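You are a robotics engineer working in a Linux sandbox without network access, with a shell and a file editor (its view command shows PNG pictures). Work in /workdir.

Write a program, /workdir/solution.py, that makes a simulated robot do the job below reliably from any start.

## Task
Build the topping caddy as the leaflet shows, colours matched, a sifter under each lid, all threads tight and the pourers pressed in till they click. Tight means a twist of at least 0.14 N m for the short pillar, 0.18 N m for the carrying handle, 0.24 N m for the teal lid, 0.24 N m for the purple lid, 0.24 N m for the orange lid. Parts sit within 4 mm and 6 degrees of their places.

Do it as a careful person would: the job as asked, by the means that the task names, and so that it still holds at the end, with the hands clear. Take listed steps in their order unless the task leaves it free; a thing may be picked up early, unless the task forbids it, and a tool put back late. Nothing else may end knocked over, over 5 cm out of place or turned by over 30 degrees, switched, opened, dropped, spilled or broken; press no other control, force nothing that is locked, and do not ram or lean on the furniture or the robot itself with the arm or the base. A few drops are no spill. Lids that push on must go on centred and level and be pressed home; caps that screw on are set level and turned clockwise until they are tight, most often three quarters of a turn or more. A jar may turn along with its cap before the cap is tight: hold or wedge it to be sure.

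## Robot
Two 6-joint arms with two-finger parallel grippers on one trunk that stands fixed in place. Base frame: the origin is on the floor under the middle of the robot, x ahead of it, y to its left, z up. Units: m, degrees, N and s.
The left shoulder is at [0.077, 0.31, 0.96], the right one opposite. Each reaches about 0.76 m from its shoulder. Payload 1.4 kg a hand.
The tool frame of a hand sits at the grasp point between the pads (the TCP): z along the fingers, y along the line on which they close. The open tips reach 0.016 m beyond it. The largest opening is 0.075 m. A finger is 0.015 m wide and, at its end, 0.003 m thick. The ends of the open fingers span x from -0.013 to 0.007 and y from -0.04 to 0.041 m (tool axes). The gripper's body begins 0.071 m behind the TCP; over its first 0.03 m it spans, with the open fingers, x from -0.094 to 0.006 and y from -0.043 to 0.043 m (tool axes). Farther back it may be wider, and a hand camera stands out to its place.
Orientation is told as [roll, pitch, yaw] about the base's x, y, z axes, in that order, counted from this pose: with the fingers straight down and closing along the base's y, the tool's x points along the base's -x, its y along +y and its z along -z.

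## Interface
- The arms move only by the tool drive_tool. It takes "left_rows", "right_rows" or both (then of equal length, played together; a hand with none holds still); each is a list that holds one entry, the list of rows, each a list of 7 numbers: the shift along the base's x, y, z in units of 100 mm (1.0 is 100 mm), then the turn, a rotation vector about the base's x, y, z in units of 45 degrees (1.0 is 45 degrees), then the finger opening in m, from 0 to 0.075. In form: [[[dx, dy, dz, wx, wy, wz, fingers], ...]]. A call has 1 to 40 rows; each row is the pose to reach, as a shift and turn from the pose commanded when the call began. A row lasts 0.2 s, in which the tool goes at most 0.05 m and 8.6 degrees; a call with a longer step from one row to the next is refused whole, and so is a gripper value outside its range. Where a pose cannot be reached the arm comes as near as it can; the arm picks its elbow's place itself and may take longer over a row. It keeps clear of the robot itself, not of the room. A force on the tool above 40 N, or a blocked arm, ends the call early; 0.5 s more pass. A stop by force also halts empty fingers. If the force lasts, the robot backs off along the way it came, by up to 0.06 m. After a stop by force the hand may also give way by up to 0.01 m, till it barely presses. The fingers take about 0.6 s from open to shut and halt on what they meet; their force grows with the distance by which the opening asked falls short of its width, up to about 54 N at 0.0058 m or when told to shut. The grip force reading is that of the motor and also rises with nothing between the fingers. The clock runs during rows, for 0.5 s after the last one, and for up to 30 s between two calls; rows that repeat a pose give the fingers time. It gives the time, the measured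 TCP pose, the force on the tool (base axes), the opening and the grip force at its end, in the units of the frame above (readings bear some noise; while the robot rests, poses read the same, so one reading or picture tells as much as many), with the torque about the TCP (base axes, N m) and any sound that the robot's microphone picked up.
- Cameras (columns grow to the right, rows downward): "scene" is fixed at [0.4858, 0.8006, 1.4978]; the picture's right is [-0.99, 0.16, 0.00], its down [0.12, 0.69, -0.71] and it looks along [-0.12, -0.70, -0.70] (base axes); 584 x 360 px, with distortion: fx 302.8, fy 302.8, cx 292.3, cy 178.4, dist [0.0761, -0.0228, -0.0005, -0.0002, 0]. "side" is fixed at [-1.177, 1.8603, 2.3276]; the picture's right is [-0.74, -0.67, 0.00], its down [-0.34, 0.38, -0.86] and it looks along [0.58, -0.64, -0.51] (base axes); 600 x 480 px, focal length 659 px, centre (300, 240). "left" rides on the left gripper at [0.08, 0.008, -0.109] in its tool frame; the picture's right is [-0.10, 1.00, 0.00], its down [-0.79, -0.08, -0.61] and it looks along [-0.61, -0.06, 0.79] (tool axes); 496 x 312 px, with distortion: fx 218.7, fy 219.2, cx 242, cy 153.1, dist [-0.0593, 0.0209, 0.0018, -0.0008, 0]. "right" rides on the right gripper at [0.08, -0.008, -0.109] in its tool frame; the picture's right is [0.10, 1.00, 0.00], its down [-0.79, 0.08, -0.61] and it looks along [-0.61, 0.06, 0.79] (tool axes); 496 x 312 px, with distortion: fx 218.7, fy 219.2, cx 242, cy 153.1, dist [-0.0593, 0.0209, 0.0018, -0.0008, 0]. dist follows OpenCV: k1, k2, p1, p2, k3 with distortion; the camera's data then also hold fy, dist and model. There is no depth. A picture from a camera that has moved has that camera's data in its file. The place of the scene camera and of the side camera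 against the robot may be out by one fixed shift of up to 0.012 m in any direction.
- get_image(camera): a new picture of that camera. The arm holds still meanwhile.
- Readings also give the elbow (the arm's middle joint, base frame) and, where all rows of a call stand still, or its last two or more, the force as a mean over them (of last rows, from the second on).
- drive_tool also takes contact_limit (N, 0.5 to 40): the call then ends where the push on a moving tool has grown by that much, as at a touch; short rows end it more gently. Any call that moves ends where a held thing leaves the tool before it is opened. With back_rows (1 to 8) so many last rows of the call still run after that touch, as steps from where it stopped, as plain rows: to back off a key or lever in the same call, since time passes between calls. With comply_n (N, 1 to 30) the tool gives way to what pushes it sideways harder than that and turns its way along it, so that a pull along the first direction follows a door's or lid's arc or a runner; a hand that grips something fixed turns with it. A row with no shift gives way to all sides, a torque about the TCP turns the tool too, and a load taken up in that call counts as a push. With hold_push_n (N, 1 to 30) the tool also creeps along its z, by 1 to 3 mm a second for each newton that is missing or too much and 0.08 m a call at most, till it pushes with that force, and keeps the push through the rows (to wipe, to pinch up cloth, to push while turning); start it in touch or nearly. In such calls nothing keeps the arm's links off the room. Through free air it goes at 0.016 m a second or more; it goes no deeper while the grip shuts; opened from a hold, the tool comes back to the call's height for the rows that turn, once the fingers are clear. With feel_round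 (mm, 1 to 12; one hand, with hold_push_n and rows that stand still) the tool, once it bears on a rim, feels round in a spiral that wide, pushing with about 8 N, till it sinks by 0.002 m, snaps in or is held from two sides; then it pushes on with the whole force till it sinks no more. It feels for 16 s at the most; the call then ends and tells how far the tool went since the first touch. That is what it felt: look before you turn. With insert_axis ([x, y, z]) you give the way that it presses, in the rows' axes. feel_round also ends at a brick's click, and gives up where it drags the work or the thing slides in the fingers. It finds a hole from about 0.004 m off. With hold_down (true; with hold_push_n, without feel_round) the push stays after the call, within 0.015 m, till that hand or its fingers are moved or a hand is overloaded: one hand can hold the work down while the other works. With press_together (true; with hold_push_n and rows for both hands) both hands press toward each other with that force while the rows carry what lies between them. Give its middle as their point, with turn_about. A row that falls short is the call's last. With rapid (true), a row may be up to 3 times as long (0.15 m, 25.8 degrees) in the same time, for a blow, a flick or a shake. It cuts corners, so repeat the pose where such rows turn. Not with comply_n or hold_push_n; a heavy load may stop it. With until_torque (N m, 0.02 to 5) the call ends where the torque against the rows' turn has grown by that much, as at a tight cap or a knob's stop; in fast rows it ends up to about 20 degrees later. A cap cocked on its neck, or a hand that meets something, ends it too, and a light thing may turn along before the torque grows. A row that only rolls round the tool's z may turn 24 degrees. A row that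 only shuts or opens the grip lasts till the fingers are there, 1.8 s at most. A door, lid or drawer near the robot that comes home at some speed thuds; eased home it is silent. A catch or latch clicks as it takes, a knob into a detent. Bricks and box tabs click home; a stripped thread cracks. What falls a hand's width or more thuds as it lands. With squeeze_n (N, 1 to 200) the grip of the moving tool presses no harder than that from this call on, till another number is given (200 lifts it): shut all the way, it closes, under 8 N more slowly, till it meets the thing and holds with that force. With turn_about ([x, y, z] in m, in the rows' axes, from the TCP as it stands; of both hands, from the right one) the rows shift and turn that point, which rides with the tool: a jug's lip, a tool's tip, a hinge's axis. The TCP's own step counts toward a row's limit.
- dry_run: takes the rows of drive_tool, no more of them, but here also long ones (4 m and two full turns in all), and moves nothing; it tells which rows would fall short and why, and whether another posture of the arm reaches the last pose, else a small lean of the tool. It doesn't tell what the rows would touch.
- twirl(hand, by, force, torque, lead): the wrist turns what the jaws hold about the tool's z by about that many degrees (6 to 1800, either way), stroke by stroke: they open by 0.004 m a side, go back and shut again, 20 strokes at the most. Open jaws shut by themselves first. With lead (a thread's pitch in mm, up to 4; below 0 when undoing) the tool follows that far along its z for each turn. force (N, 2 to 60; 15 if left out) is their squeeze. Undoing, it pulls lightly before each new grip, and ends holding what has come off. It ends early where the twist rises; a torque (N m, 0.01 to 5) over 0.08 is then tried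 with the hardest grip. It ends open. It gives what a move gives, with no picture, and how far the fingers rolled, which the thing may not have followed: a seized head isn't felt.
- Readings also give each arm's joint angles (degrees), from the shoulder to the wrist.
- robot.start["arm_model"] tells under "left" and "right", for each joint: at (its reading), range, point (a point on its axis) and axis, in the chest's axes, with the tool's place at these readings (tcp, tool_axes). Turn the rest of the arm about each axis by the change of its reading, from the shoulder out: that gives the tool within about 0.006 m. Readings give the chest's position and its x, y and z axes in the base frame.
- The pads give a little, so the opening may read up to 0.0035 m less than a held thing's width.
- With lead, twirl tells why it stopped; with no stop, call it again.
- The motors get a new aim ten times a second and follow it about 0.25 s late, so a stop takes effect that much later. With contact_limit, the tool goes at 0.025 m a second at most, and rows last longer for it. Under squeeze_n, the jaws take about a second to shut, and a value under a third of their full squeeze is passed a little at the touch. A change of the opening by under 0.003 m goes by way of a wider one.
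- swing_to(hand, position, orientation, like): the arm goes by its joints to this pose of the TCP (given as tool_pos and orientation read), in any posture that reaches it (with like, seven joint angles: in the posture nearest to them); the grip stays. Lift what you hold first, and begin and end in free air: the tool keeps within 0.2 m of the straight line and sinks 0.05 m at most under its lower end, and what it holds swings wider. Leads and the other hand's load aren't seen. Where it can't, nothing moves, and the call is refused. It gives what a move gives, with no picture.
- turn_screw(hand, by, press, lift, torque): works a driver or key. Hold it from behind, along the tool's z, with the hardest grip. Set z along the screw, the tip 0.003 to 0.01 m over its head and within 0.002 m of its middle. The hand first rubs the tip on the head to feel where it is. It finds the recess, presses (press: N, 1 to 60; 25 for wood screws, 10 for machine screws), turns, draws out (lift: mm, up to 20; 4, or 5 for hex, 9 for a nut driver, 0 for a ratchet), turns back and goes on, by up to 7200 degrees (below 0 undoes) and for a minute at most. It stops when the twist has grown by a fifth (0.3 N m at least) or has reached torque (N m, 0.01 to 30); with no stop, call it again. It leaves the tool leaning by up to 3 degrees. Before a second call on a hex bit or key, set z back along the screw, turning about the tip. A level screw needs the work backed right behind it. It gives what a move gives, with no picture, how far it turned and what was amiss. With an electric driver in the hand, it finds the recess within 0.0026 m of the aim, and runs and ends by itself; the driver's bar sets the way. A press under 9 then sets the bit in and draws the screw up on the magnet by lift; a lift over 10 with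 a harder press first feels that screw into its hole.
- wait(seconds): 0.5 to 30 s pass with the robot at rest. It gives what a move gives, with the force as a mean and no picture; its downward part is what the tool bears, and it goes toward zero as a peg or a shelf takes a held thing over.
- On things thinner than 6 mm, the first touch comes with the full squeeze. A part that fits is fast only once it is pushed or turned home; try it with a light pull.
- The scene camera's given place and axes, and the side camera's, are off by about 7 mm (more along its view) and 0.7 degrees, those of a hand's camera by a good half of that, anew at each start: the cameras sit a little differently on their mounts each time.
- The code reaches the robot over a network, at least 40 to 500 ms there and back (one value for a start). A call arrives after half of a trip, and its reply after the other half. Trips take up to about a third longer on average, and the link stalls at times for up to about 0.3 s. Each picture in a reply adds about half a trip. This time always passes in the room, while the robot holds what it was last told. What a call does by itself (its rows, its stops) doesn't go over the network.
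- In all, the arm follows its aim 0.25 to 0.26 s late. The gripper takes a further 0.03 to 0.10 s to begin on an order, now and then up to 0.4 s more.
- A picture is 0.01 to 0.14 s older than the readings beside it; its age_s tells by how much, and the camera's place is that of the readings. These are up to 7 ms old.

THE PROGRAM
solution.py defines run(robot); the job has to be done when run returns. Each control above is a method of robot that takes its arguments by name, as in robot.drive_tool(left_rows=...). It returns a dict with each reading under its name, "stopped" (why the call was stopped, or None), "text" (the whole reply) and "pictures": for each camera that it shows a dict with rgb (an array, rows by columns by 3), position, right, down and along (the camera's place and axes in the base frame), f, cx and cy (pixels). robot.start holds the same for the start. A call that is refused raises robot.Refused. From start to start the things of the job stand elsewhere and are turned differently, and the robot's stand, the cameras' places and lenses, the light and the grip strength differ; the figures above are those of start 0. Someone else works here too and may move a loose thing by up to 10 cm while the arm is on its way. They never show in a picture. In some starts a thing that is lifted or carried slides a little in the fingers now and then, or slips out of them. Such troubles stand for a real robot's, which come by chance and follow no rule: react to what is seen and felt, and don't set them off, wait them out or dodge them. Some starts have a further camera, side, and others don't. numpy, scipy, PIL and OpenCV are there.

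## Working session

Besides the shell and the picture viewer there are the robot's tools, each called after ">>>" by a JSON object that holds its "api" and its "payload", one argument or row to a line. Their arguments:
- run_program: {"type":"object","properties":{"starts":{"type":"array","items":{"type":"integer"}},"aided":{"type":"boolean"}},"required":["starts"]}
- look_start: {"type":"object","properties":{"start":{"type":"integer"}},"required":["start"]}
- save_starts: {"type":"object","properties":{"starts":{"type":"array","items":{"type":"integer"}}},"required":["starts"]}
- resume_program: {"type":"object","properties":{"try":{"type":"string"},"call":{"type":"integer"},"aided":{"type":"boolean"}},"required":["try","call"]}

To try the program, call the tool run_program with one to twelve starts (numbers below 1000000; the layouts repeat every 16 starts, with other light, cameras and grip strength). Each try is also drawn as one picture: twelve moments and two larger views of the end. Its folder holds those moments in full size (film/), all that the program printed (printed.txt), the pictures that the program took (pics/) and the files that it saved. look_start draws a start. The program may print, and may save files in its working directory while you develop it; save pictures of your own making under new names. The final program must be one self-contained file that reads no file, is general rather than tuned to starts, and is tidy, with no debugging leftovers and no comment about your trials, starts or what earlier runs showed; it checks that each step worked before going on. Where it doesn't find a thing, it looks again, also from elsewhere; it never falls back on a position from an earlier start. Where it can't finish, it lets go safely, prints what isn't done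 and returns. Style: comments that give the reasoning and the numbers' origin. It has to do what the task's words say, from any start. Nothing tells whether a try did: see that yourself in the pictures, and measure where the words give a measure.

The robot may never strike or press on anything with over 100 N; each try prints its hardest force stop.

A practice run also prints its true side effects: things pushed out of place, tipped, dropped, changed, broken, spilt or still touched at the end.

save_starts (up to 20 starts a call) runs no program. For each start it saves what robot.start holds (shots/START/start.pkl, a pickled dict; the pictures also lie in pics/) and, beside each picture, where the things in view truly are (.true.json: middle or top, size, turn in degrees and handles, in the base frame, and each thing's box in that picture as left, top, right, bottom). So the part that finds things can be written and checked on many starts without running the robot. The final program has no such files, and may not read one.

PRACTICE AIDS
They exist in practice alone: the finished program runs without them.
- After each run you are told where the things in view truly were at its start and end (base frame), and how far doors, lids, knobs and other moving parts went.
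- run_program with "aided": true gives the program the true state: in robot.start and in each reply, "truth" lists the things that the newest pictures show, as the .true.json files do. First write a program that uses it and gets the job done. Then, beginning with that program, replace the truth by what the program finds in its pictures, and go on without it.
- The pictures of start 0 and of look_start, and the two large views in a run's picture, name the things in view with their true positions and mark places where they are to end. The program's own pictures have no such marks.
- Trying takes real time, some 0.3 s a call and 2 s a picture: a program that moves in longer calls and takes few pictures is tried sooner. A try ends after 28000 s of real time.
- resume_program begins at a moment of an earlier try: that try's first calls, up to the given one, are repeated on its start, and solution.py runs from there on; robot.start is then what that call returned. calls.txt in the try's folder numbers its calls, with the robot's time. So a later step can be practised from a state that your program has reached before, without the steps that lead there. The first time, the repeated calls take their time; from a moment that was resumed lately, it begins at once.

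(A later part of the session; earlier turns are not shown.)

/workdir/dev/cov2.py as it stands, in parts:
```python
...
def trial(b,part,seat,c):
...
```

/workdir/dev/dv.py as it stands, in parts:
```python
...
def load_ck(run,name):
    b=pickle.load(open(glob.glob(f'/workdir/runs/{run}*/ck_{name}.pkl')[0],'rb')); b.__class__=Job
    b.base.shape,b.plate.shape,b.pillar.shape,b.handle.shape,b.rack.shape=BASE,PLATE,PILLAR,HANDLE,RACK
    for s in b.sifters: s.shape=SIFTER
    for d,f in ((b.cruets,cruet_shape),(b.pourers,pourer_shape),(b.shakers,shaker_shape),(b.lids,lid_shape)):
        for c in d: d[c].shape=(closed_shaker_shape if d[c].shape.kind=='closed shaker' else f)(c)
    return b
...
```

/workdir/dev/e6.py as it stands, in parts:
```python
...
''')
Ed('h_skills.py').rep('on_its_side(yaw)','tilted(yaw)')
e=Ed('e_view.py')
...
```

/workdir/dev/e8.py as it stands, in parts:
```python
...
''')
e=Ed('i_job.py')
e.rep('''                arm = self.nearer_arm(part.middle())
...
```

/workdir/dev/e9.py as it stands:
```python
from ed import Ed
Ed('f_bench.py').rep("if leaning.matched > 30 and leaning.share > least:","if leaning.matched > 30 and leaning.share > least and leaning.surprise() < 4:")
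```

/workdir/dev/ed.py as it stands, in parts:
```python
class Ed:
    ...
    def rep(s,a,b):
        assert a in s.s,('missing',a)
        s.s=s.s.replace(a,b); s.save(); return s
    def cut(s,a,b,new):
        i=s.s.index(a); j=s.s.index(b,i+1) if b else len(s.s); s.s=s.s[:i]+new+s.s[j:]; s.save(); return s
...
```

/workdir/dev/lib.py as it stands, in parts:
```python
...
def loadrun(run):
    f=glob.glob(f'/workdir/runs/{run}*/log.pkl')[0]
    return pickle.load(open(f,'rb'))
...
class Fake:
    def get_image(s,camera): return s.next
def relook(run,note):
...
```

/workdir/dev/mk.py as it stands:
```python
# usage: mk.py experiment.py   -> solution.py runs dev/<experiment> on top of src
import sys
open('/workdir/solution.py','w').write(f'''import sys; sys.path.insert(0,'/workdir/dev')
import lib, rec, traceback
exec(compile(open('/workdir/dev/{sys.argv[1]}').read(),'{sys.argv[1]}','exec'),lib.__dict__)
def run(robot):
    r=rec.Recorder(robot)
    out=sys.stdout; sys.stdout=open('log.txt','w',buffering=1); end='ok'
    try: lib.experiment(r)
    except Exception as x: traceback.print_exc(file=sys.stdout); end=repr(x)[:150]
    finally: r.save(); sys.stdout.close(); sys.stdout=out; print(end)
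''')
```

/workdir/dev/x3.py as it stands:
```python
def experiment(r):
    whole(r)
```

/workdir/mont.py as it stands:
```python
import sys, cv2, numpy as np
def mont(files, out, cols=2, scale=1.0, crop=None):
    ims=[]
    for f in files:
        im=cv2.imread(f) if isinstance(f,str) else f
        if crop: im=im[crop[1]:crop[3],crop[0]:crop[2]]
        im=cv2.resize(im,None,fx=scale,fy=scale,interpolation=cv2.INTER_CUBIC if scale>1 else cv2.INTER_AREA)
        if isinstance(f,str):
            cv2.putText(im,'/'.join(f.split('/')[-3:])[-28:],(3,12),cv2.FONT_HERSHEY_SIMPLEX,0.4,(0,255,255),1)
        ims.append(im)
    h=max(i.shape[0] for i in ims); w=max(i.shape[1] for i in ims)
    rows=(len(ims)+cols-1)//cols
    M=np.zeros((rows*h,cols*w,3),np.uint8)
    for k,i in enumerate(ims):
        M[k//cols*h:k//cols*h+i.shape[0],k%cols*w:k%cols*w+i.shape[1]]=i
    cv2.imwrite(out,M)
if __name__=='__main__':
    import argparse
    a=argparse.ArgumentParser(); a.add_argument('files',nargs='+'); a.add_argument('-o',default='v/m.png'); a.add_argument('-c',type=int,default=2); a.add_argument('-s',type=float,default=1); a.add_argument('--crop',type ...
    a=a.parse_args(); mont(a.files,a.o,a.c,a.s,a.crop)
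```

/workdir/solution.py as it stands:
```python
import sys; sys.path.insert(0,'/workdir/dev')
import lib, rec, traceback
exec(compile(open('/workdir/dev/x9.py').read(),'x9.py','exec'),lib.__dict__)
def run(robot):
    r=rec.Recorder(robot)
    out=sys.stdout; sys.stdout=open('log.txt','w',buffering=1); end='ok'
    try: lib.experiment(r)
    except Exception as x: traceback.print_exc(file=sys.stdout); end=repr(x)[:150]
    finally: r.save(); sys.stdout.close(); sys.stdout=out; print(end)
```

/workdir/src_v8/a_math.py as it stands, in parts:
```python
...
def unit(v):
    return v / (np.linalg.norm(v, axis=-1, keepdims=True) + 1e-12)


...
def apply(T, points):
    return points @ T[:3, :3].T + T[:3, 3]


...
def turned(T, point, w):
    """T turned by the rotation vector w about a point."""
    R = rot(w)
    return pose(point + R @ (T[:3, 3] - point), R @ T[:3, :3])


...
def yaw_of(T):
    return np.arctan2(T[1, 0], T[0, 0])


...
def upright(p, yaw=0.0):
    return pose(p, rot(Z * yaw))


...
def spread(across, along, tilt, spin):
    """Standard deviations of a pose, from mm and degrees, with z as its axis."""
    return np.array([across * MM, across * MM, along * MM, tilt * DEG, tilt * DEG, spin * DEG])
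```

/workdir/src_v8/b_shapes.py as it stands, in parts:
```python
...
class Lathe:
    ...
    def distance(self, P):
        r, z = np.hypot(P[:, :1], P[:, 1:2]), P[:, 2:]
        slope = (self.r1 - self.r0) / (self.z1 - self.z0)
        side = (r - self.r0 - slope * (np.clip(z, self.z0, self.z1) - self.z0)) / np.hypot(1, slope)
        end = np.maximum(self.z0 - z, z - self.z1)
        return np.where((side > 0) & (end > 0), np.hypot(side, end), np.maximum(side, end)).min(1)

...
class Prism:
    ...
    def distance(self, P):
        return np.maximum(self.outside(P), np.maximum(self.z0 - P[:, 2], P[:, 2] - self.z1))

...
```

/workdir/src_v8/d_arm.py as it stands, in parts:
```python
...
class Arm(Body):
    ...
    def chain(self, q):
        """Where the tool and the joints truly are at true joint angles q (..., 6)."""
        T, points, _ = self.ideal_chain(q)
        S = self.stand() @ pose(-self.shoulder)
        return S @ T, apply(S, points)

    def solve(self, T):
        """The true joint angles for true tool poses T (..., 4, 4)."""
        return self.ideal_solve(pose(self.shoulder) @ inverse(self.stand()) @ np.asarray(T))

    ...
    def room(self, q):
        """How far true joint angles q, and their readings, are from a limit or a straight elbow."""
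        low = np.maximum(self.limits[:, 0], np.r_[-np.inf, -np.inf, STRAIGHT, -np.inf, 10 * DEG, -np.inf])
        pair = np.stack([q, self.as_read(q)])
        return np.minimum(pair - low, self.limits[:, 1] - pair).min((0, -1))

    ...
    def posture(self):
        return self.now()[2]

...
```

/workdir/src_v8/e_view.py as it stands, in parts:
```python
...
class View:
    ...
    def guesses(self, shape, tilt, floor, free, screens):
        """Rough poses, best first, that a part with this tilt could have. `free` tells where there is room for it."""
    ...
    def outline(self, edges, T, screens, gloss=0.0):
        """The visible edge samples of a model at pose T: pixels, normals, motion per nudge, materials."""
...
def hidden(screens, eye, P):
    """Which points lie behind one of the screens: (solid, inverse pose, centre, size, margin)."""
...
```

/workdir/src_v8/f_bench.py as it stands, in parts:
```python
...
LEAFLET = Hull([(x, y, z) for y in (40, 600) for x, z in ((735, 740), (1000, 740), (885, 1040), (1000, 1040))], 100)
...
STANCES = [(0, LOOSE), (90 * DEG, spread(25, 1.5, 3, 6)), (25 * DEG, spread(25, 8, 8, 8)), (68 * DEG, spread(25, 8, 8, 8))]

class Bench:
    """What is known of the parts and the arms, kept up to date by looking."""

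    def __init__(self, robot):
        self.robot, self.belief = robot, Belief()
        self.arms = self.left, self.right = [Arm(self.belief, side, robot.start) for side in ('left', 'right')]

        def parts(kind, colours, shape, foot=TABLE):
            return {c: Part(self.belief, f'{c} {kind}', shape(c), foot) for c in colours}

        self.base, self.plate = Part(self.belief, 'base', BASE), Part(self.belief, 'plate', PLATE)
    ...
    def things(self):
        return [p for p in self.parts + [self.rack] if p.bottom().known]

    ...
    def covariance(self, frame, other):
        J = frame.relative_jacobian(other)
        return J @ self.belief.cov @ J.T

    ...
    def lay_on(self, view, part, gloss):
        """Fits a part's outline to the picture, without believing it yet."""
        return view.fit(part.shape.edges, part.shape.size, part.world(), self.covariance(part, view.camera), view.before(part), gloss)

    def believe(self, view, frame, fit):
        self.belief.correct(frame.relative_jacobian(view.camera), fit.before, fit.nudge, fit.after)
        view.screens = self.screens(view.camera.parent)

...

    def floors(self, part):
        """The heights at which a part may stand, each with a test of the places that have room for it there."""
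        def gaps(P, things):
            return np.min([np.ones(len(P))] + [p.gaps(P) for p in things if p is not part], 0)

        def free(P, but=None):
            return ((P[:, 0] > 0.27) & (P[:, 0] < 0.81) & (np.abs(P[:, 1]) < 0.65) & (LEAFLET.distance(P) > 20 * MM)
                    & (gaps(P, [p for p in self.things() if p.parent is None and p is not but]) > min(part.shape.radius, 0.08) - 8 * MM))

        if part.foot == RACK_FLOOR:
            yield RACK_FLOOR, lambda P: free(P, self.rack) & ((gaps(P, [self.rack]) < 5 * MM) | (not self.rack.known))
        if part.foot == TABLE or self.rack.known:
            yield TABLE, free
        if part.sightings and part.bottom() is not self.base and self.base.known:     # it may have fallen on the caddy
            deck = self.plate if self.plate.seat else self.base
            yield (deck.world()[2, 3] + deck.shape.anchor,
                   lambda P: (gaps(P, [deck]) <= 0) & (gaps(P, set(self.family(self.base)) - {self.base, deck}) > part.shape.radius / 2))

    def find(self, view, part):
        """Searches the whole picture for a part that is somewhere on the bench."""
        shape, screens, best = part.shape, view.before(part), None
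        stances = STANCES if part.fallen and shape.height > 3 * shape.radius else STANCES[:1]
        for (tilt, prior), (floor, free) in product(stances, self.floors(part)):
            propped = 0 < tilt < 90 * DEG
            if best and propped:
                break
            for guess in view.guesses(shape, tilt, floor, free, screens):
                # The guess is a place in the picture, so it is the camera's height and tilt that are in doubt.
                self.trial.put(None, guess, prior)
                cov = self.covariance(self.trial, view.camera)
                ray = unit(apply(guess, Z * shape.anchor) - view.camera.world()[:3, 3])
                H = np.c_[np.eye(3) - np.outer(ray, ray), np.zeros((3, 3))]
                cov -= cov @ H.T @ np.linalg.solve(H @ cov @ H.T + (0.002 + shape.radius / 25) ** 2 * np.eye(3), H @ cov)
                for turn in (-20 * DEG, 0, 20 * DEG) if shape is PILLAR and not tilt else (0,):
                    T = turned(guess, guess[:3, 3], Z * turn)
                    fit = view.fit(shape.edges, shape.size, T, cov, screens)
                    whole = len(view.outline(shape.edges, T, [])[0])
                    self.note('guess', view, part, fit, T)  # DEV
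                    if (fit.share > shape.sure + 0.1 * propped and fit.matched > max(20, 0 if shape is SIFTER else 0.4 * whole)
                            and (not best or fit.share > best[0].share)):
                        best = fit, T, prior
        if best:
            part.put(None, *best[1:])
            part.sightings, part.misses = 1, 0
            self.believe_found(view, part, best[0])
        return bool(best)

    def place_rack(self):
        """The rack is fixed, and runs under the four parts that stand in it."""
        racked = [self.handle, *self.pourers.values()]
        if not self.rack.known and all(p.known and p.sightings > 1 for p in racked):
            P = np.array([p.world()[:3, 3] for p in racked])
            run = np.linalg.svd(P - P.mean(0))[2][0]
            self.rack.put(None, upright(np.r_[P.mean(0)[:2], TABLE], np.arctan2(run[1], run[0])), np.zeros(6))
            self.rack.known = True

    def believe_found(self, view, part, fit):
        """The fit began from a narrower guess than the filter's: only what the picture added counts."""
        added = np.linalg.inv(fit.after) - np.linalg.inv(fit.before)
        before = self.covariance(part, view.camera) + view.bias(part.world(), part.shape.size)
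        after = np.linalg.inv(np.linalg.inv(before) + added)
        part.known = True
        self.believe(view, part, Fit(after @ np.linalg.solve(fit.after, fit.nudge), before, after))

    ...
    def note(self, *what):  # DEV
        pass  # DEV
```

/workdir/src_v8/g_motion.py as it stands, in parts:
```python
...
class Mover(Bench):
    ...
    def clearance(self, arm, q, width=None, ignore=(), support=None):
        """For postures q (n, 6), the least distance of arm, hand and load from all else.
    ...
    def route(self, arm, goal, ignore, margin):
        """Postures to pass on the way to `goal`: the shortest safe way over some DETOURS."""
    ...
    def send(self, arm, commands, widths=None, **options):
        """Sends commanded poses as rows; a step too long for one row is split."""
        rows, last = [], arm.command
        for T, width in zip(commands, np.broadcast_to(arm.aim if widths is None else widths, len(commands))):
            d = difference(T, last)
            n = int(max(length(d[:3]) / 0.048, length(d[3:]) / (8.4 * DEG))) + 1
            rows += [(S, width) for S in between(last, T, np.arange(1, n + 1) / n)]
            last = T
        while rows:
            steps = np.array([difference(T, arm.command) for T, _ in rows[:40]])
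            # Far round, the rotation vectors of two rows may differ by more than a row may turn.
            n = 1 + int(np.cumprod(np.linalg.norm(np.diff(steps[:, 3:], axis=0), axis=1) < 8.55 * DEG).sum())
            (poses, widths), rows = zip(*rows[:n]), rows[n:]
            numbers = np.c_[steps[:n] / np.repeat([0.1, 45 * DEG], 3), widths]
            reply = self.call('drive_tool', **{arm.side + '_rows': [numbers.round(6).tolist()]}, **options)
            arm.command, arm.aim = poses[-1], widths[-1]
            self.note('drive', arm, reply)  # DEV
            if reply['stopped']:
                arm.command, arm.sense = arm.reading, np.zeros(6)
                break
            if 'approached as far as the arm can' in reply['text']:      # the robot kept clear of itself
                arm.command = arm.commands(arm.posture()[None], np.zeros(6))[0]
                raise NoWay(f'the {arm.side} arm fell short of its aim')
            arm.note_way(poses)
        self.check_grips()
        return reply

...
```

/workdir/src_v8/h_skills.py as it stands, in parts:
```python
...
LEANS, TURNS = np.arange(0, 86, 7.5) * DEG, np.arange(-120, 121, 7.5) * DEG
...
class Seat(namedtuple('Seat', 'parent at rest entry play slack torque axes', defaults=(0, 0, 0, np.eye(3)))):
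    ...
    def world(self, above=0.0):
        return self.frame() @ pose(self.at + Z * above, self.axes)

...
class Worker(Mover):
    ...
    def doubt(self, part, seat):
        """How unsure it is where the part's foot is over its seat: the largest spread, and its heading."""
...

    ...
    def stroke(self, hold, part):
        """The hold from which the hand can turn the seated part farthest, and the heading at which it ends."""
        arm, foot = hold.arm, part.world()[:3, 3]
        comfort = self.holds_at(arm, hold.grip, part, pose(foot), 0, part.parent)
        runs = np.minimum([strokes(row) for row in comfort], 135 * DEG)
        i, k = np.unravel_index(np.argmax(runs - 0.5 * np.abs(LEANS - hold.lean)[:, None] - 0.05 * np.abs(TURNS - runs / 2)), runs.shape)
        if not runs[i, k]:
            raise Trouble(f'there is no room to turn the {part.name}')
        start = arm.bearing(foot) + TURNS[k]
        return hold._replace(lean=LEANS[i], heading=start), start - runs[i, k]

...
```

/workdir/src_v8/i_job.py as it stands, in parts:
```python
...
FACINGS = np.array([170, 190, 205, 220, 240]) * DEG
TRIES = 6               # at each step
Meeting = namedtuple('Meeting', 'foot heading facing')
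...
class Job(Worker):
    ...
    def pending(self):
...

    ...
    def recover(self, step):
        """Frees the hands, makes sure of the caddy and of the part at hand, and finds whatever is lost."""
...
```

```bash
cd /workdir; grep -vE "stroke|twist|doubt|see . base" runs/044_start92/log.txt | cut -c1-150 | awk '/DROP/{c++} c==2' | head -70; sed -n 248,292p runs/044_start93/log.txt | cut -c1-150; python3 -c "
import cv2,numpy as np
ims=[cv2.imread(f'runs/044_start93/ov/{n}.jpg') for n in (524,527)]
cv2.imwrite('v/a.png',np.hstack([cv2.resize(i,None,fx=.75,fy=.75) for i in ims]))"
```

```text
[331] DROP green cruet cruet from [ 0.632 -0.207  0.768] -> [ 703 -173  764] -78.0 90
the green cruet slipped out of the fingers; trying again
[331] TROUBLE the green cruet slipped out of the fingers
## checkpoint trouble331 call 331 t=812.8
[337]    see l green cruet 0/54 s 0.0 [0. 0. 0. 0. 0. 0.]
[339]    see l green cruet 0/65 s 0.0 [0. 0. 0. 0. 0. 0.]
[341]    see l green cruet 0/66 s 0.0 [0. 0. 0. 0. 0. 0.]
[343]    see l green cruet 0/65 s 0.0 [0. 0. 0. 0. 0. 0.]
[345]    see l green cruet 6/65 s 3.5 [  3.7 -12.6   9.2  15.9   3.4   0. ]
[348]    guess green cruet 62/70 tilt 89 [ 0.699 -0.176  0.763]
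[350]    see r green cruet 69/90 s 1.1 [ 1.1  1.  -1.9  0.  -0.2 -0.1]
[351] score green cruet 0.00
[351] plan green cruet right h 18 lean 120 head 26 tilt 89
[353]    see r green cruet 72/100 s 1.8 [ 0.2 -0.3  0.3 -0.3  0.7  0.2]
[362]    see r green cruet 75/85 s 0.9 [-0.8 -0.7  0.6 -0.4 -0.3 -0.2]
[367]    lowered cruet 2.1 [6.  0.4 2.1] err [-9 -4 1]t88 F [-1.3, 1.0, 4.8]
[371]    see r green cruet 72/85 s 4.2 [-1.4  0.1  4.1 -7.5  7.5 -2. ]
[371] score green cruet 0.00
neither arm can get at the green cruet; trying again
[371] TROUBLE neither arm can get at the green cruet
## checkpoint trouble371 call 371 t=922.5
[376]    see l green cruet 50/69 s 1.9 [-1.6 -2.8 -2.8  0.2 -0.5 -0.4]
[379]    see r green cruet 78/104 s 4.1 [10.4 10.1 -1.5  1.1 -0.2  0.4]
[380] score green cruet 0.00
[380] plan green cruet right h 18 lean 82 head 28 tilt 100
[382]    see r green cruet 82/117 s 2.0 [ 0.  -0.6 -2.3 -0.1  0.1  0.2]
[388]    SLID green cruet 0.34 0.58 [  0.2  -1.2 -38.8  13.7   3.9   2.9]
[388]    see r green cruet 47/81 s 4.4 [  0.2  -1.2 -38.8  13.7   3.9   2.9]
[393]    lowered cruet 4.5 [ 1.6 -1.8  4.5] err [-6 12 -6]t81 F [-1.9, 1.0, 4.2]
[397]    see r green cruet 100/121 s 0.3 [-0.1 -0.9  0.6  0.3  0.   0.1]
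[397] score green cruet 0.44
[397] plan green cruet right h 127 lean 68 head 90 tilt 93
[399]    see r green cruet 57/84 s 3.2 [-0.5 -2.7  1.4 -0.   0.2  0.5]
no safe way for the right arm; trying again
[405] TROUBLE no safe way for the right arm
## checkpoint trouble405 call 405 t=1011.6
[407]    UNSETTLE green cruet 58/62 s 5.6 [-0.  -5.5 -0.9  0.9  0.4 -0.1]
[407]    see r green cruet 58/61 s 3.1 [-0.  -5.7 -0.9  1.4  0.1 -0. ]
[411]    lowered cruet 3.9 [ 0.2 -2.   3.9] err [-9 -1 3]t92 F [-1.4, 0.1, 3.3]
[420]    see r green cruet 112/117 s 0.7 [ 1.2 -0.4 -2.   0.   0.   0. ]
[421] score green cruet 0.27
[421] plan green cruet right h 127 lean 82 head 58 tilt 91
[423]    see r green cruet 75/76 s 0.8 [ 0.6 -0.1 -1.2  0.  -0.  -0.1]
[431]    see r green cruet 49/60 s 1.8 [-1.1 -1.5 -0.  -1.4  0.5  0.5]
[438]    lowered cruet 8.4 [2.  0.4 8.4] err [-6 -5 1]t2 F [-1.3, -0.7, -0.7]
[442] FATAL the green cruet is not where it was put [('green cruet', '[597   5 807] -20.0 0')]
## checkpoint survey call 445 t=1105.2
[445] score yellow cruet 0.95
[445] plan yellow cruet right h 127 lean 52 head 16 tilt 0
[447]    see r yellow cruet 68/73 s 1.8 [-0.7  1.  -0.   0.5  0.2  0.4]
[492] plan orange shaker left h 18 lean 90 head -56 tilt 91
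[494]    see l base 69/74 s 2.4 [-2.1 -0.9 -0.  -0.   0.3  0.1]
[494]    see l orange shaker 96/111 s 3.1 [-1.7  0.5  0.4 -0.7 -0.7 -0.4]
no safe way for the left arm; trying again
[498] TROUBLE no safe way for the left arm
## checkpoint trouble498 call 498 t=1331.3
[500]    see l base 66/71 s 1.4 [-0.8 -0.3  0.4 -0.1  0.1  0.1]
[500]    see l orange shaker 59/71 s 1.7 [-0.5  1.   2.4  1.   0.9 -0.2]
[506]    lowered shaker 0.5 [-0.7  0.1  0.5] err [5 0 0]t89 F [3.9, -0.4, 3.1]
[512]    see l base 99/108 s 0.6 [-0.1  0.5 -0.8 -0.   0.   0.2]
[512]    see l orange shaker 50/55 s 0.9 [-2.6 -2.2  4.7  0.6  0.7  0.9]
[514]    see l base 13/13 s 1.7 [-1.3 -0.2  1.   0.  -0.  -0.1]
[514]    see l orange shaker 46/87 s 1.5 [ 5.8 -0.8 -3.5 -0.4 -0.3 -1.4]
[517]    see l base 44/61 s 0.7 [ 0.4  0.2  0.   0.  -0.  -0.1]
[517]    guess orange shaker 32/40 tilt 90 [0.487 0.253 0.763]
[519]    see l base 12/13 s 1.1 [ 1.1 -0.5  0.2 -0.  -0.1  0. ]
[519]    see l orange shaker 39/79 s 3.6 [ 12.   -1.2 -13.4  -0.6  -1.2  -1.4]
[522]    see r base 48/60 s 0.7 [-0.6  0.1  0.3  0.   0.1 -0.1]
[522]    guess orange shaker 69/84 tilt 35 [ 0.427 -0.107  0.79 ]
[524]    see r base 65/84 s 1.0 [-0.1 -0.6 -0.8 -0.   0.1 -0. ]
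[524]    UNSETTLE orange shaker 89/116 s 8.3 [  8.6   3.5 -12.7  -5.8   1.8  17. ]
[524]    see r orange shaker 95/121 s 5.4 [  7.2   4.1 -11.3  -5.    1.9  18.3]
[524]    guess orange shaker 96/122 tilt 30 [ 0.43  -0.111  0.79 ]
[524]    guess orange shaker 96/122 tilt 30 [ 0.436 -0.117  0.79 ]
[527]    see r base 52/56 s 0.6 [ 0.3  0.4 -0.1  0.   0.1 -0.1]
[527]    guess orange shaker 81/90 tilt 39 [ 0.438 -0.119  0.79 ]
[527]    guess orange shaker 80/90 tilt 39 [ 0.431 -0.114  0.79 ]
[529]    see r base 55/64 s 1.5 [ 0.3 -0.8 -1.1 -0.1  0.  -0. ]
[529]    see r orange shaker 64/87 s 8.5 [  9.7   8.2 -14.9  -6.1   1.3   6.1]
[529]    guess orange shaker 95/120 tilt 30 [ 0.437 -0.118  0.79 ]
[529]    guess orange shaker 95/120 tilt 30 [ 0.45  -0.123  0.79 ]
[532]    see l base 93/118 s 0.9 [ 0.7 -0.1 -0.1  0.1  0.  -0. ]
[532]    guess orange shaker 33/46 tilt 92 [0.49  0.253 0.763]
[532]    guess orange shaker 30/44 tilt 87 [0.484 0.256 0.763]
[532]    guess orange shaker 31/42 tilt 83 [0.486 0.245 0.763]
[534]    see l orange shaker 70/84 s 0.9 [-1.1 -1.6  3.6  0.3  0.4  0. ]
[535] score orange shaker 0.00
[535] plan orange shaker left h 18 lean 90 head -48 tilt 93
[537]    see l base 70/79 s 1.4 [-0.8 -0.4  0.3 -0.1  0.2  0.1]
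[537]    see l orange shaker 90/108 s 2.0 [-0.5  0.5  0.4 -1.  -0.9 -0.3]
[545]    STOPPED stopped in row 9 (left hand): the held thing left the tool; the commanded pose is now the measured one
the orange shaker slipped out of the fingers; trying again
[545] TROUBLE the orange shaker slipped out of the fingers
## checkpoint trouble545 call 545 t=1493.8
[551]    see l base 51/60 s 0.9 [ 0.9  0.4 -1.3 -0.  -0.   0.2]
```

View /workdir/v/a.png

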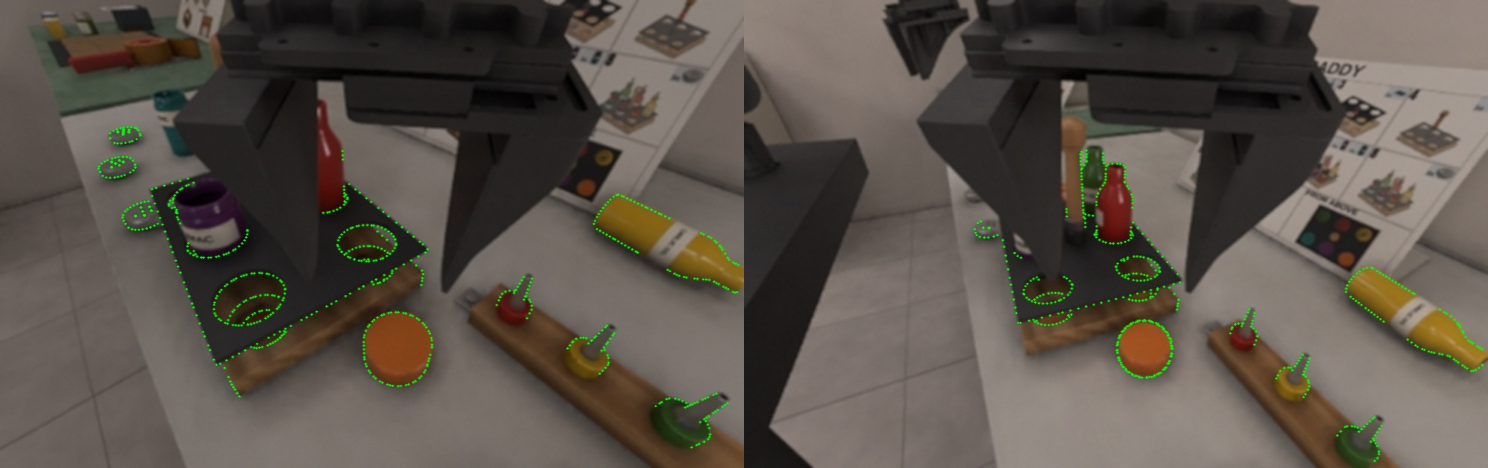

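```bash
cd /workdir/dev; cat > rp.py <<'E'
# replays a logged run from a trouble checkpoint: rp.py RUN ck
import lib,sys,time
from lib import *
class Replay:
    class Refused(Exception): pass
    def __init__(s,log,n): s.all=log; s.log=log[:n]; s.latest=[]
    def nxt(s,name):
        e=s.all[len(s.log)]; assert e[0]==name,(len(s.log),e[0],name); s.log.append(e); s.latest=e[2].get('truth') or s.latest; return e[2]
    def drive_tool(s,**k): return s.nxt('drive_tool')
    def get_image(s,**k): return s.nxt('get_image')
def replay(run,ck):
    st,log=loadrun(run); b=load_ck(run,ck); b.robot=Replay(log,int(ck[7:])); b.checkpoint=lambda *a:None; return b
E
cat > t1.py <<'E'
from rp import *
for run,ck in (('044_start93','trouble472'),('044_start92','trouble371')):
    b=replay(run,ck); n,step=b.pending()[0]; route=Job.route
    def rt(s,arm,goal,ignore,margin):
        w=route(s,arm,goal,ignore,margin)
        if not w:
            ends=np.array([arm.posture(),goal]); print('no route',len(s.robot.log),margin,s.clearance(arm,ends),arm.room(ends)/DEG,(ends/DEG).round(),arm.chain(ends)[0][:,:3,3])
            print(s.clearance(arm,ends[0]+np.linspace(0,1,12)[:,None]*(ends[1]-ends[0]))/MM)
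            for p in s.things():
                c=s.clearance(arm,ends,ignore=[q for q in s.things() if q is not p and q is not arm.held]+[LEAFLET])
                if c.min()<.02: print('  ',p.name,c/MM)
        return w
    Job.route=rt
    try: b.recover(step); b.do(*b.pending()[0])
    except Trouble as x: print(len(b.robot.log),x)
    Job.route=route
E
python3 t1.py
```

```text
no route 498 0.018000000000000002 [0.031 0.032] [20.505 17.607] [[  3.  55.  68.  67.  78. -39.]
 [ 54.  64.  52.  50.  79.  56.]] [[ 0.463  0.268  0.801]
 [ 0.323 -0.177  0.802]]
[ 30.873  -1.135 -14.701 -15.507 -13.842 -14.899  -9.096  -1.786  -1.895   7.199  23.365  31.553]
no route 498 0.018000000000000002 [0.031 0.032] [20.505 17.607] [[  3.  55.  68.  67.  78. -39.]
 [ 54.  64.  52.  50.  79.  56.]] [[ 0.463  0.268  0.801]
 [ 0.323 -0.177  0.802]]
[ 30.873  -1.135 -14.701 -15.507 -13.842 -14.899  -9.096  -1.786  -1.895   7.199  23.365  31.553]
no route 498 0.009000000000000001 [0.031 0.032] [20.505 17.607] [[  3.  55.  68.  67.  78. -39.]
 [ 54.  64.  52.  50.  79.  56.]] [[ 0.463  0.268  0.801]
 [ 0.323 -0.177  0.802]]
[ 30.873  -1.135 -14.701 -15.507 -13.842 -14.899  -9.096  -1.786  -1.895   7.199  23.365  31.553]
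498 no safe way for the left arm
no route 405 0.018000000000000002 [0.025 0.015] [47.494  8.46 ] [[ 30.  34. 117.  40. 113. -61.]
 [ 55.  60.  43.  44. 151.  52.]] [[ 0.345 -0.25   0.798]
 [ 0.489  0.104  0.94 ]]
[ 25.417  17.98   20.339  24.329  11.141  -3.606  -7.02   -7.566  -5.116 -11.691 -12.886  14.754]
   plate [28.958 14.754]
no route 405 0.018000000000000002 [0.025 0.015] [47.494  8.46 ] [[ 30.  34. 117.  40. 113. -61.]
 [ 55.  60.  43.  44. 151.  52.]] [[ 0.345 -0.25   0.798]
 [ 0.489  0.104  0.94 ]]
[ 25.417  17.98   20.339  24.329  11.141  -3.606  -7.02   -7.566  -5.116 -11.691 -12.886  14.754]
   plate [28.958 14.754]
no route 405 0.009000000000000001 [0.025 0.015] [47.494  8.46 ] [[ 30.  34. 117.  40. 113. -61.]
 [ 55.  60.  43.  44. 151.  52.]] [[ 0.345 -0.25   0.798]
 [ 0.489  0.104  0.94 ]]
[ 25.417  17.98   20.339  24.329  11.141  -3.606  -7.02   -7.566  -5.116 -11.691 -12.886  14.754]
   plate [28.958 14.754]
405 no safe way for the right arm
```

```bash
cd /workdir/dev; cat > e1.py <<'E'
from ed import Ed
f=Ed('f_bench.py')
f.rep('''    def floors(self, part):
        """The heights at which a part may stand, each with a test of the places that have room for it there."""
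''','''    def floors(self, part, tilt):
        """The heights at which a part may rest, each with a test of the places that have room for it there.
        One that has toppled may reach over low things."""
''')
f.rep('''            return ((P[:, 0] > 0.27) & (P[:, 0] < 0.81) & (np.abs(P[:, 1]) < 0.65) & (LEAFLET.distance(P) > 20 * MM)
                    & (gaps(P, [p for p in self.things() if p.parent is None and p is not but]) > min(part.shape.radius, 0.08) - 8 * MM))
''','''            others = [p for p in self.things() if p.parent is None and p is not but and (not tilt or p.shape.height > 40 * MM)]
            return on_bench(P) & (gaps(P, others) > min(part.shape.radius, 0.08) - 8 * MM)
''')
f.rep('''

class Bench:''','''

def on_bench(P):
    return (P[:, 0] > 0.27) & (P[:, 0] < 0.81) & (np.abs(P[:, 1]) < 0.65) & (LEAFLET.distance(P) > 20 * MM)


class Bench:''')
f.cut('''    def find(self, view, part):''','''    def place_rack(self):''','''    def candidates(self, view, part, tilt, prior):
        """The poses with about that tilt at which a part shows clearly in the picture, each with its fit."""
        shape, screens, eye, propped = part.shape, view.before(part), view.camera.world()[:3, 3], 0 < tilt < 90 * DEG
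        # Seen end on, a leaning jar looks like the lid of its colour.
        twins = [view.screens[p][0] for p in self.things() if propped and p.shape.material == shape.material and p.parent is None]
        for floor, free in self.floors(part, tilt):
            for guess in view.guesses(shape, tilt, floor, lambda P: free(P) & ~hidden(twins, eye, 2 * P - eye), screens):
                # The guess is a place in the picture, so it is the camera's height and tilt that are in doubt.
                self.trial.put(None, guess, prior)
                cov = self.covariance(self.trial, view.camera)
                ray = unit(apply(guess, Z * shape.anchor) - eye)
                H = np.c_[np.eye(3) - np.outer(ray, ray), np.zeros((3, 3))]
                cov -= cov @ H.T @ np.linalg.solve(H @ cov @ H.T + (0.002 + shape.radius / 25) ** 2 * np.eye(3), H @ cov)
                for turn in (-20 * DEG, 0, 20 * DEG) if shape is PILLAR and not tilt else (0,):
                    T = turned(guess, guess[:3, 3], Z * turn)
                    fit = view.fit(shape.edges, shape.size, T, cov, screens)
                    whole = len(view.outline(shape.edges, T, [])[0])
                    self.note('guess', view, part, fit, T)  # DEV
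                    if fit.share > shape.sure + 0.1 * propped and fit.matched > max(20, 0 if shape is SIFTER else 0.4 * whole):
                        yield fit, T, prior

    def find(self, view, part):
        """Searches the whole picture for a part that is somewhere on the bench."""
        if part is self.base and self.plate.seat:
            return self.find_covered(view)
        found = []
        for tilt, prior in STANCES if part.fallen and part.shape.height > 3 * part.shape.radius else STANCES[:1]:
            if not found or tilt == 90 * DEG:
                found += self.candidates(view, part, tilt, prior)
        if found:
            fit, T, prior = max(found, key=lambda candidate: candidate[0].share)
            part.put(None, T, prior)
            part.sightings, part.misses = 1, 0
            self.believe_found(view, part, fit)
        return bool(found)

    def find_covered(self, view):
        """Once the plate hides the base, the caddy is sought by its top part, and turned till the plate fits."""
        base, top, found = self.base, self.handle if self.handle.seat else self.plate, []
        before = base.local

        def fit_at(T, known=True):
            base.put(None, T, spread(6, 0.3, 0.2, 6))
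            base.known = known
            view.screens = self.screens(view.camera.parent)
            return self.lay_on(view, self.plate, 0.0)

        for guess in view.guesses(top.shape, 0, top.world()[2, 3], on_bench, view.before(top)):
            for turn in np.arange(-84, 85, 12) * DEG:
                T = upright(np.r_[guess[:2, 3], TABLE], yaw_of(before) + turn)
                if (fit := fit_at(T)).share > PLATE.sure and fit.matched > 80:
                    found.append((fit.share, T))
        if found:
            self.believe(view, self.plate, fit_at(max(found, key=lambda candidate: candidate[0])[1]))
            base.sightings, base.misses = 2, 0
        else:
            fit_at(before, known=False)
        return bool(found)

''')
h=Ed('h_skills.py')
h.rep('''        """The hold from which the hand can turn the seated part farthest, and the heading at which it ends."""
        arm, foot = hold.arm, part.world()[:3, 3]
''','''        """The hold from which the hand can turn the seated part farthest, and the heading at which it ends.
        Level fingers sweep the wrist far round, which may drag the caddy, so they are avoided."""
        arm, foot, lean = hold.arm, part.world()[:3, 3], min(hold.lean, 45 * DEG)
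''')
h.rep('np.abs(LEANS - hold.lean)[:, None] - 0.05','np.abs(LEANS - lean)[:, None] - 0.05')
j=Ed('i_job.py')
j.rep('TRIES = 6 ','TRIES = 8 ')
E
cat ed.py; PYTHONPATH=. python3 e1.py; grep -hE "plan (\w+ lid|pillar|handle) " ../runs/03[78]*/log.txt | awk '{print $(NF-6)=="h"?"":"", $0}' | grep -oE "(lid|pillar|handle) (left|right) h [0-9]+ lean [0-9]+" | awk '{print $1,$6}' | sort | uniq -c
```

```text
class Ed:
    def __init__(s,f): s.f='/workdir/src/'+f; s.s=open(s.f).read()
    def rep(s,a,b):
        assert a in s.s,('missing',a)
        s.s=s.s.replace(a,b); s.save(); return s
    def cut(s,a,b,new):
        i=s.s.index(a); j=s.s.index(b,i+1) if b else len(s.s); s.s=s.s[:i]+new+s.s[j:]; s.save(); return s
    def save(s): open(s.f,'w').write(s.s)
      1 handle 22
     12 handle 30
      9 handle 38
      1 handle 45
      1 lid 15
     10 lid 22
     26 lid 38
     26 lid 45
      1 pillar 15
     19 pillar 30
      7 pillar 38
      1 pillar 45
```

```bash
cd /workdir/dev; python3 tl.py 044_start95 trouble327 327 366 base x 2>&1 | tail -20;  ls ../runs/044_start89/ | tr '\n' ' '; python3 tl.py 044_start89 trouble333 333 380 "$(grep -m1 -oP '(?<=\[333\] TROUBLE the )\w+ \w+' ../runs/044_start89/log.txt)" 2>&1 | tail -30
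```

```text
330 right 1.2s True True 2 (array([  2., -12.,   1.]), 2, -144.0) tilt 1 177 0
332 right 2.5s True True 2 (array([  1., -16.,   1.]), 2, -144.0) tilt 1 178 0
334 right 4.5s True True 2 (array([ -1., -16.,   1.]), 2, -144.0) tilt 1 -179 0
336 right 4.5s True True 2 (array([ -1., -16.,   1.]), 2, -144.0) tilt 1 176 0
339 left 4.5s True True 2 (array([ -4., -16.,   1.]), 2, -144.0) tilt 1 -153 0
341 left 4.8s True True 2 (array([ -5., -12.,   1.]), 2, -144.0) tilt 1 -176 0
343 left 0.3s None False 2 (array([ -5., -12.,   1.]), 2, -144.0) tilt 0 0 0
345 left 0.2s None False 2 (array([ -5., -12.,   1.]), 2, -144.0) tilt 0 0 0
347 left 0.1s None False 2 (array([ -5., -12.,   1.]), 2, -144.0) tilt 0 0 0
350 right 1.9s True True 2 (array([ -4., -14.,   1.]), 2, -144.0) tilt 1 -167 0
352 right 4.5s True True 2 (array([ -5., -14.,   1.]), 2, -144.0) tilt 1 172 0
354 right 4.6s True True 2 (array([ -6., -13.,   1.]), 2, -144.0) tilt 1 178 0
356 right 4.3s None False 2 (array([ -6., -13.,   1.]), 2, -144.0) tilt 0 0 0
358 right 4.1s None False 2 (array([ -6., -13.,   1.]), 2, -144.0) tilt 0 0 0
360 right 0.1s None False 2 (array([ -6., -13.,   1.]), 2, -144.0) tilt 0 0 0
362 right 3.0s None False 2 (array([ -6., -13.,   1.]), 2, -144.0) tilt 0 0 0
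365 right 1.0s None False 2 (array([ -6., -13.,   1.]), 2, -144.0) tilt 0 0 0
calls.txt ck_done16.pkl ck_done17.pkl ck_done18.pkl ck_done21.pkl ck_done22.pkl ck_done23.pkl ck_done24.pkl ck_done25.pkl ck_green_cruet_in.pkl ck_handle_in.pkl ck_orange_shaker_in.pkl ck_pillar_in.pkl ck_plate_in.pkl ck_purple_shaker_in.pkl ck_survey.pkl ck_teal_shaker_in.pkl ck_trouble143.pkl ck_trouble183.pkl ck_trouble333.pkl ck_trouble478.pkl ck_trouble623.pkl ck_trouble703.pkl ck_yellow_cruet_in.pkl film film.png log.pkl log.txt ov pics printed.txt solution.py 339 right 1.8s None False 7 (array([  5., -35.,  26.]), 74, 36.0) tilt 0 0 0
341 right 1.6s None False 7 (array([  5., -35.,  26.]), 74, 36.0) tilt 0 0 0
343 right 1.9s None False 7 (array([  5., -35.,  26.]), 74, 36.0) tilt 0 0 0
      guess [ 0.563 -0.361  0.763] tilt 90 31/48
      guess [ 0.568 -0.354  0.787] tilt 68 38/54
      guess [ 0.6   -0.353  0.787] tilt 68 35/47
345 right 3.8s None False 7 (array([  5., -35.,  26.]), 74, 36.0) tilt 0 0 0
347 right 1.5s None False 7 (array([  5., -35.,  26.]), 74, 36.0) tilt 0 0 0
      guess [ 0.59  -0.356  0.763] tilt 90 31/44
      guess [ 0.563 -0.351  0.763] tilt 90 54/74
349 right 1.5s True True 1 (array([ 3., -5., -3.]), 74, 36.0) tilt 76 164 0
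352 left 0.2s None True 1 (array([ 3., -5., -3.]), 74, 36.0) tilt 76 164 0
354 left 0.4s None True 1 (array([ 4., -5., -3.]), 74, 36.0) tilt 76 164 0
356 left 0.2s None True 1 (array([ 4., -5., -3.]), 74, 36.0) tilt 76 164 0
358 left 0.2s None True 1 (array([ 4., -5., -3.]), 74, 36.0) tilt 76 164 0
360 left 0.0s None True 1 (array([ 4., -5., -3.]), 74, 36.0) tilt 76 164 0
363 right 0.1s None True 1 (array([ 4., -5., -3.]), 74, 36.0) tilt 76 164 0
365 right 0.3s None True 1 (array([ 4., -5., -3.]), 74, 36.0) tilt 76 164 0
367 right 0.4s True True 2 (array([ 3., -6., -1.]), 74, 36.0) tilt 75 164 0
369 right 0.2s True True 3 (array([ 3., -5., -1.]), 74, 36.0) tilt 75 164 0
372 right 0.1s True True 4 (array([ 3., -5., -1.]), 74, 36.0) tilt 75 164 0
375 left 0.2s None True 4 (array([ 3., -5., -1.]), 74, 36.0) tilt 75 164 0
377 left 0.3s None True 4 (array([ 3., -5., -1.]), 74, 36.0) tilt 75 164 0
379 left 0.2s None True 4 (array([ 3., -5., -1.]), 74, 36.0) tilt 75 164 0
```

```bash
cd /workdir/dev; for r in 038_start66 038_start70; do for ck in done2 done12; do n=$(grep -m1 -oP "(?<=checkpoint $ck call )\d+" ../runs/$r/log.txt); echo $r $ck $n; python3 tl.py $r $ck $n $((n+$([ $ck = done2 ] && echo 18 || echo 60))) base x 2>&1 | tail -8; done; done; timeout 200 python3 mock.py 0 5 2>&1 | tail -5
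```

```text
038_start66 done2
Traceback (most recent call last):
  File "/workdir/dev/tl.py", line 3, in <module>
    run,ck,first,lastc,name=sys.argv[1],sys.argv[2],int(sys.argv[3]),int(sys.argv[4]),sys.argv[5]
                                                                     ~~~^^^^^^^^^^^^^
ValueError: invalid literal for int() with base 10: 'base'
038_start66 done12
Traceback (most recent call last):
  File "/workdir/dev/tl.py", line 3, in <module>
    run,ck,first,lastc,name=sys.argv[1],sys.argv[2],int(sys.argv[3]),int(sys.argv[4]),sys.argv[5]
                                                                     ~~~^^^^^^^^^^^^^
ValueError: invalid literal for int() with base 10: 'base'
038_start70 done2 196
199 right 4.2s None False 19 (array([-6., -1.,  0.]), 0, -103.0) tilt 0 0 0
207 right 4.3s None False 19 (array([-6., -1.,  0.]), 0, -103.0) tilt 0 0 0
209 left 3.8s True True 2 (array([ -4., -10.,  -0.]), 0, -103.0) tilt 0 5 0
038_start70 done12
Traceback (most recent call last):
  File "/workdir/dev/tl.py", line 3, in <module>
    run,ck,first,lastc,name=sys.argv[1],sys.argv[2],int(sys.argv[3]),int(sys.argv[4]),sys.argv[5]
                                                                     ~~~^^^^^^^^^^^^^
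ValueError: invalid literal for int() with base 10: 'base'
1 pillar 35; BASE43 2 plate 77; 3 handle 115; 4 red cruet 137; 5 green cruet 156; 6 yellow cruet 178; 7 red pourer 195; 8 green pourer 215; 9 yellow pourer 235; 10 purple shaker 259; 11 orange shaker 282; 12 teal shaker 305; 13 sifter 1 325; 14 sifter 2 344; 15 sifter 3 363; R5,0.56,0.20,0.37 17 purple lid 423; 18 purple shaker 474; 20 orange lid 520; 21 orange shaker 568; 23 teal lid 614; 24 teal shaker 662; the caddy is built
69s
```

```bash
cd /workdir/dev; ls -d ../runs/03[78]*; grep -h "## checkpoint done" ../runs/038_start70/log.txt | tr '\n' ';' | cut -c1-900
```

```text
../runs/037_start53
../runs/037_start54
../runs/037_start55
../runs/037_start56
../runs/037_start57
../runs/037_start58
../runs/037_start59
../runs/037_start60
../runs/037_start61
../runs/037_start62
../runs/037_start63
../runs/037_start64
../runs/038_start65
../runs/038_start66
../runs/038_start67
../runs/038_start68
../runs/038_start69
../runs/038_start70
../runs/038_start71
../runs/038_start72
../runs/038_start73
../runs/038_start74
../runs/038_start75
../runs/038_start76
## checkpoint done1 call 152 t=343.9;## checkpoint done2 call 196 t=412.2;## checkpoint done3 call 279 t=614.3;## checkpoint done4 call 308 t=665.5;## checkpoint done5 call 335 t=723.5;## checkpoint done6 call 358 t=768.7;## checkpoint done7 call 377 t=796.6;## checkpoint done8 call 396 t=825.2;## checkpoint done9 call 413 t=850.9;## checkpoint done10 call 456 t=933.0;## checkpoint done17 call 780 t=1617.8;## checkpoint done18 call 817 t=1685.1;## checkpoint done22 call 1810 t=3274.4;## checkpoint done23 call 1873 t=3380.1;## checkpoint done24 call 2374 t=4188.5;
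```

```bash
cd /workdir/dev; python3 tl.py 038_start70 done10 456 520 base x 2>&1 | tail -14; python3 tl.py 038_start70 done17 780 830 base x 2>&1 | tail -14; python3 mk.py x3.py
```

```text
490 left 0.0s None False 2 (array([3., 3., 0.]), 0, -103.0) tilt 0 0 0
493 right 0.2s None False 2 (array([3., 3., 0.]), 0, -103.0) tilt 0 0 0
495 right 4.1s None False 2 (array([3., 3., 0.]), 0, -103.0) tilt 0 0 0
498 right 2.0s None False 2 (array([3., 3., 0.]), 0, -103.0) tilt 0 0 0
501 left 0.1s None False 2 (array([3., 3., 0.]), 0, -103.0) tilt 0 0 0
503 left 0.2s None False 2 (array([3., 3., 0.]), 0, -103.0) tilt 0 0 0
505 left 0.3s None False 2 (array([3., 3., 0.]), 0, -103.0) tilt 0 0 0
507 left 0.1s None False 2 (array([3., 3., 0.]), 0, -103.0) tilt 0 0 0
510 right 0.2s None False 2 (array([3., 3., 0.]), 0, -103.0) tilt 0 0 0
512 right 2.3s None False 2 (array([3., 3., 0.]), 0, -103.0) tilt 0 0 0
514 right 1.2s None False 2 (array([3., 3., 0.]), 0, -103.0) tilt 0 0 0
516 right 0.2s None False 2 (array([3., 3., 0.]), 0, -103.0) tilt 0 0 0
518 right 0.1s None False 2 (array([3., 3., 0.]), 0, -103.0) tilt 0 0 0
520 right 0.1s None False 2 (array([3., 3., 0.]), 0, -103.0) tilt 0 0 0
782 left 0.2s None False 80 (array([-7., -2.,  0.]), 0, -103.0) tilt 0 0 0
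783 left 0.2s None False 80 (array([-7., -2.,  0.]), 0, -103.0) tilt 0 0 0
786 right 2.9s None False 80 (array([-7., -2.,  0.]), 0, -103.0) tilt 0 0 0
788 right 4.5s True True 2 (array([-7., -3., -0.]), 0, -103.0) tilt 0 14 0
790 right 3.8s None False 2 (array([-7., -3.,  0.]), 0, -103.0) tilt 0 0 0
792 right 1.3s None False 2 (array([-7., -3.,  0.]), 0, -103.0) tilt 0 0 0
794 right 4.5s True True 2 (array([-6., -3.,  0.]), 0, -103.0) tilt 0 -79 0
796 left 4.1s True True 2 (array([-5., -6., -0.]), 0, -103.0) tilt 0 -137 0
798 left 0.3s None False 2 (array([-5., -6.,  0.]), 0, -103.0) tilt 0 0 0
802 left 0.2s None False 2 (array([-5., -6.,  0.]), 0, -103.0) tilt 0 0 0
809 left 0.2s None False 2 (array([-5., -6.,  0.]), 0, -103.0) tilt 0 0 0
817 left 0.2s None False 2 (array([-5., -6.,  0.]), 0, -103.0) tilt 0 0 0
819 left 0.2s None False 2 (array([-5., -6.,  0.]), 0, -103.0) tilt 0 0 0
825 left 0.2s None False 2 (array([-5., -6.,  0.]), 0, -103.0) tilt 0 0 0
```

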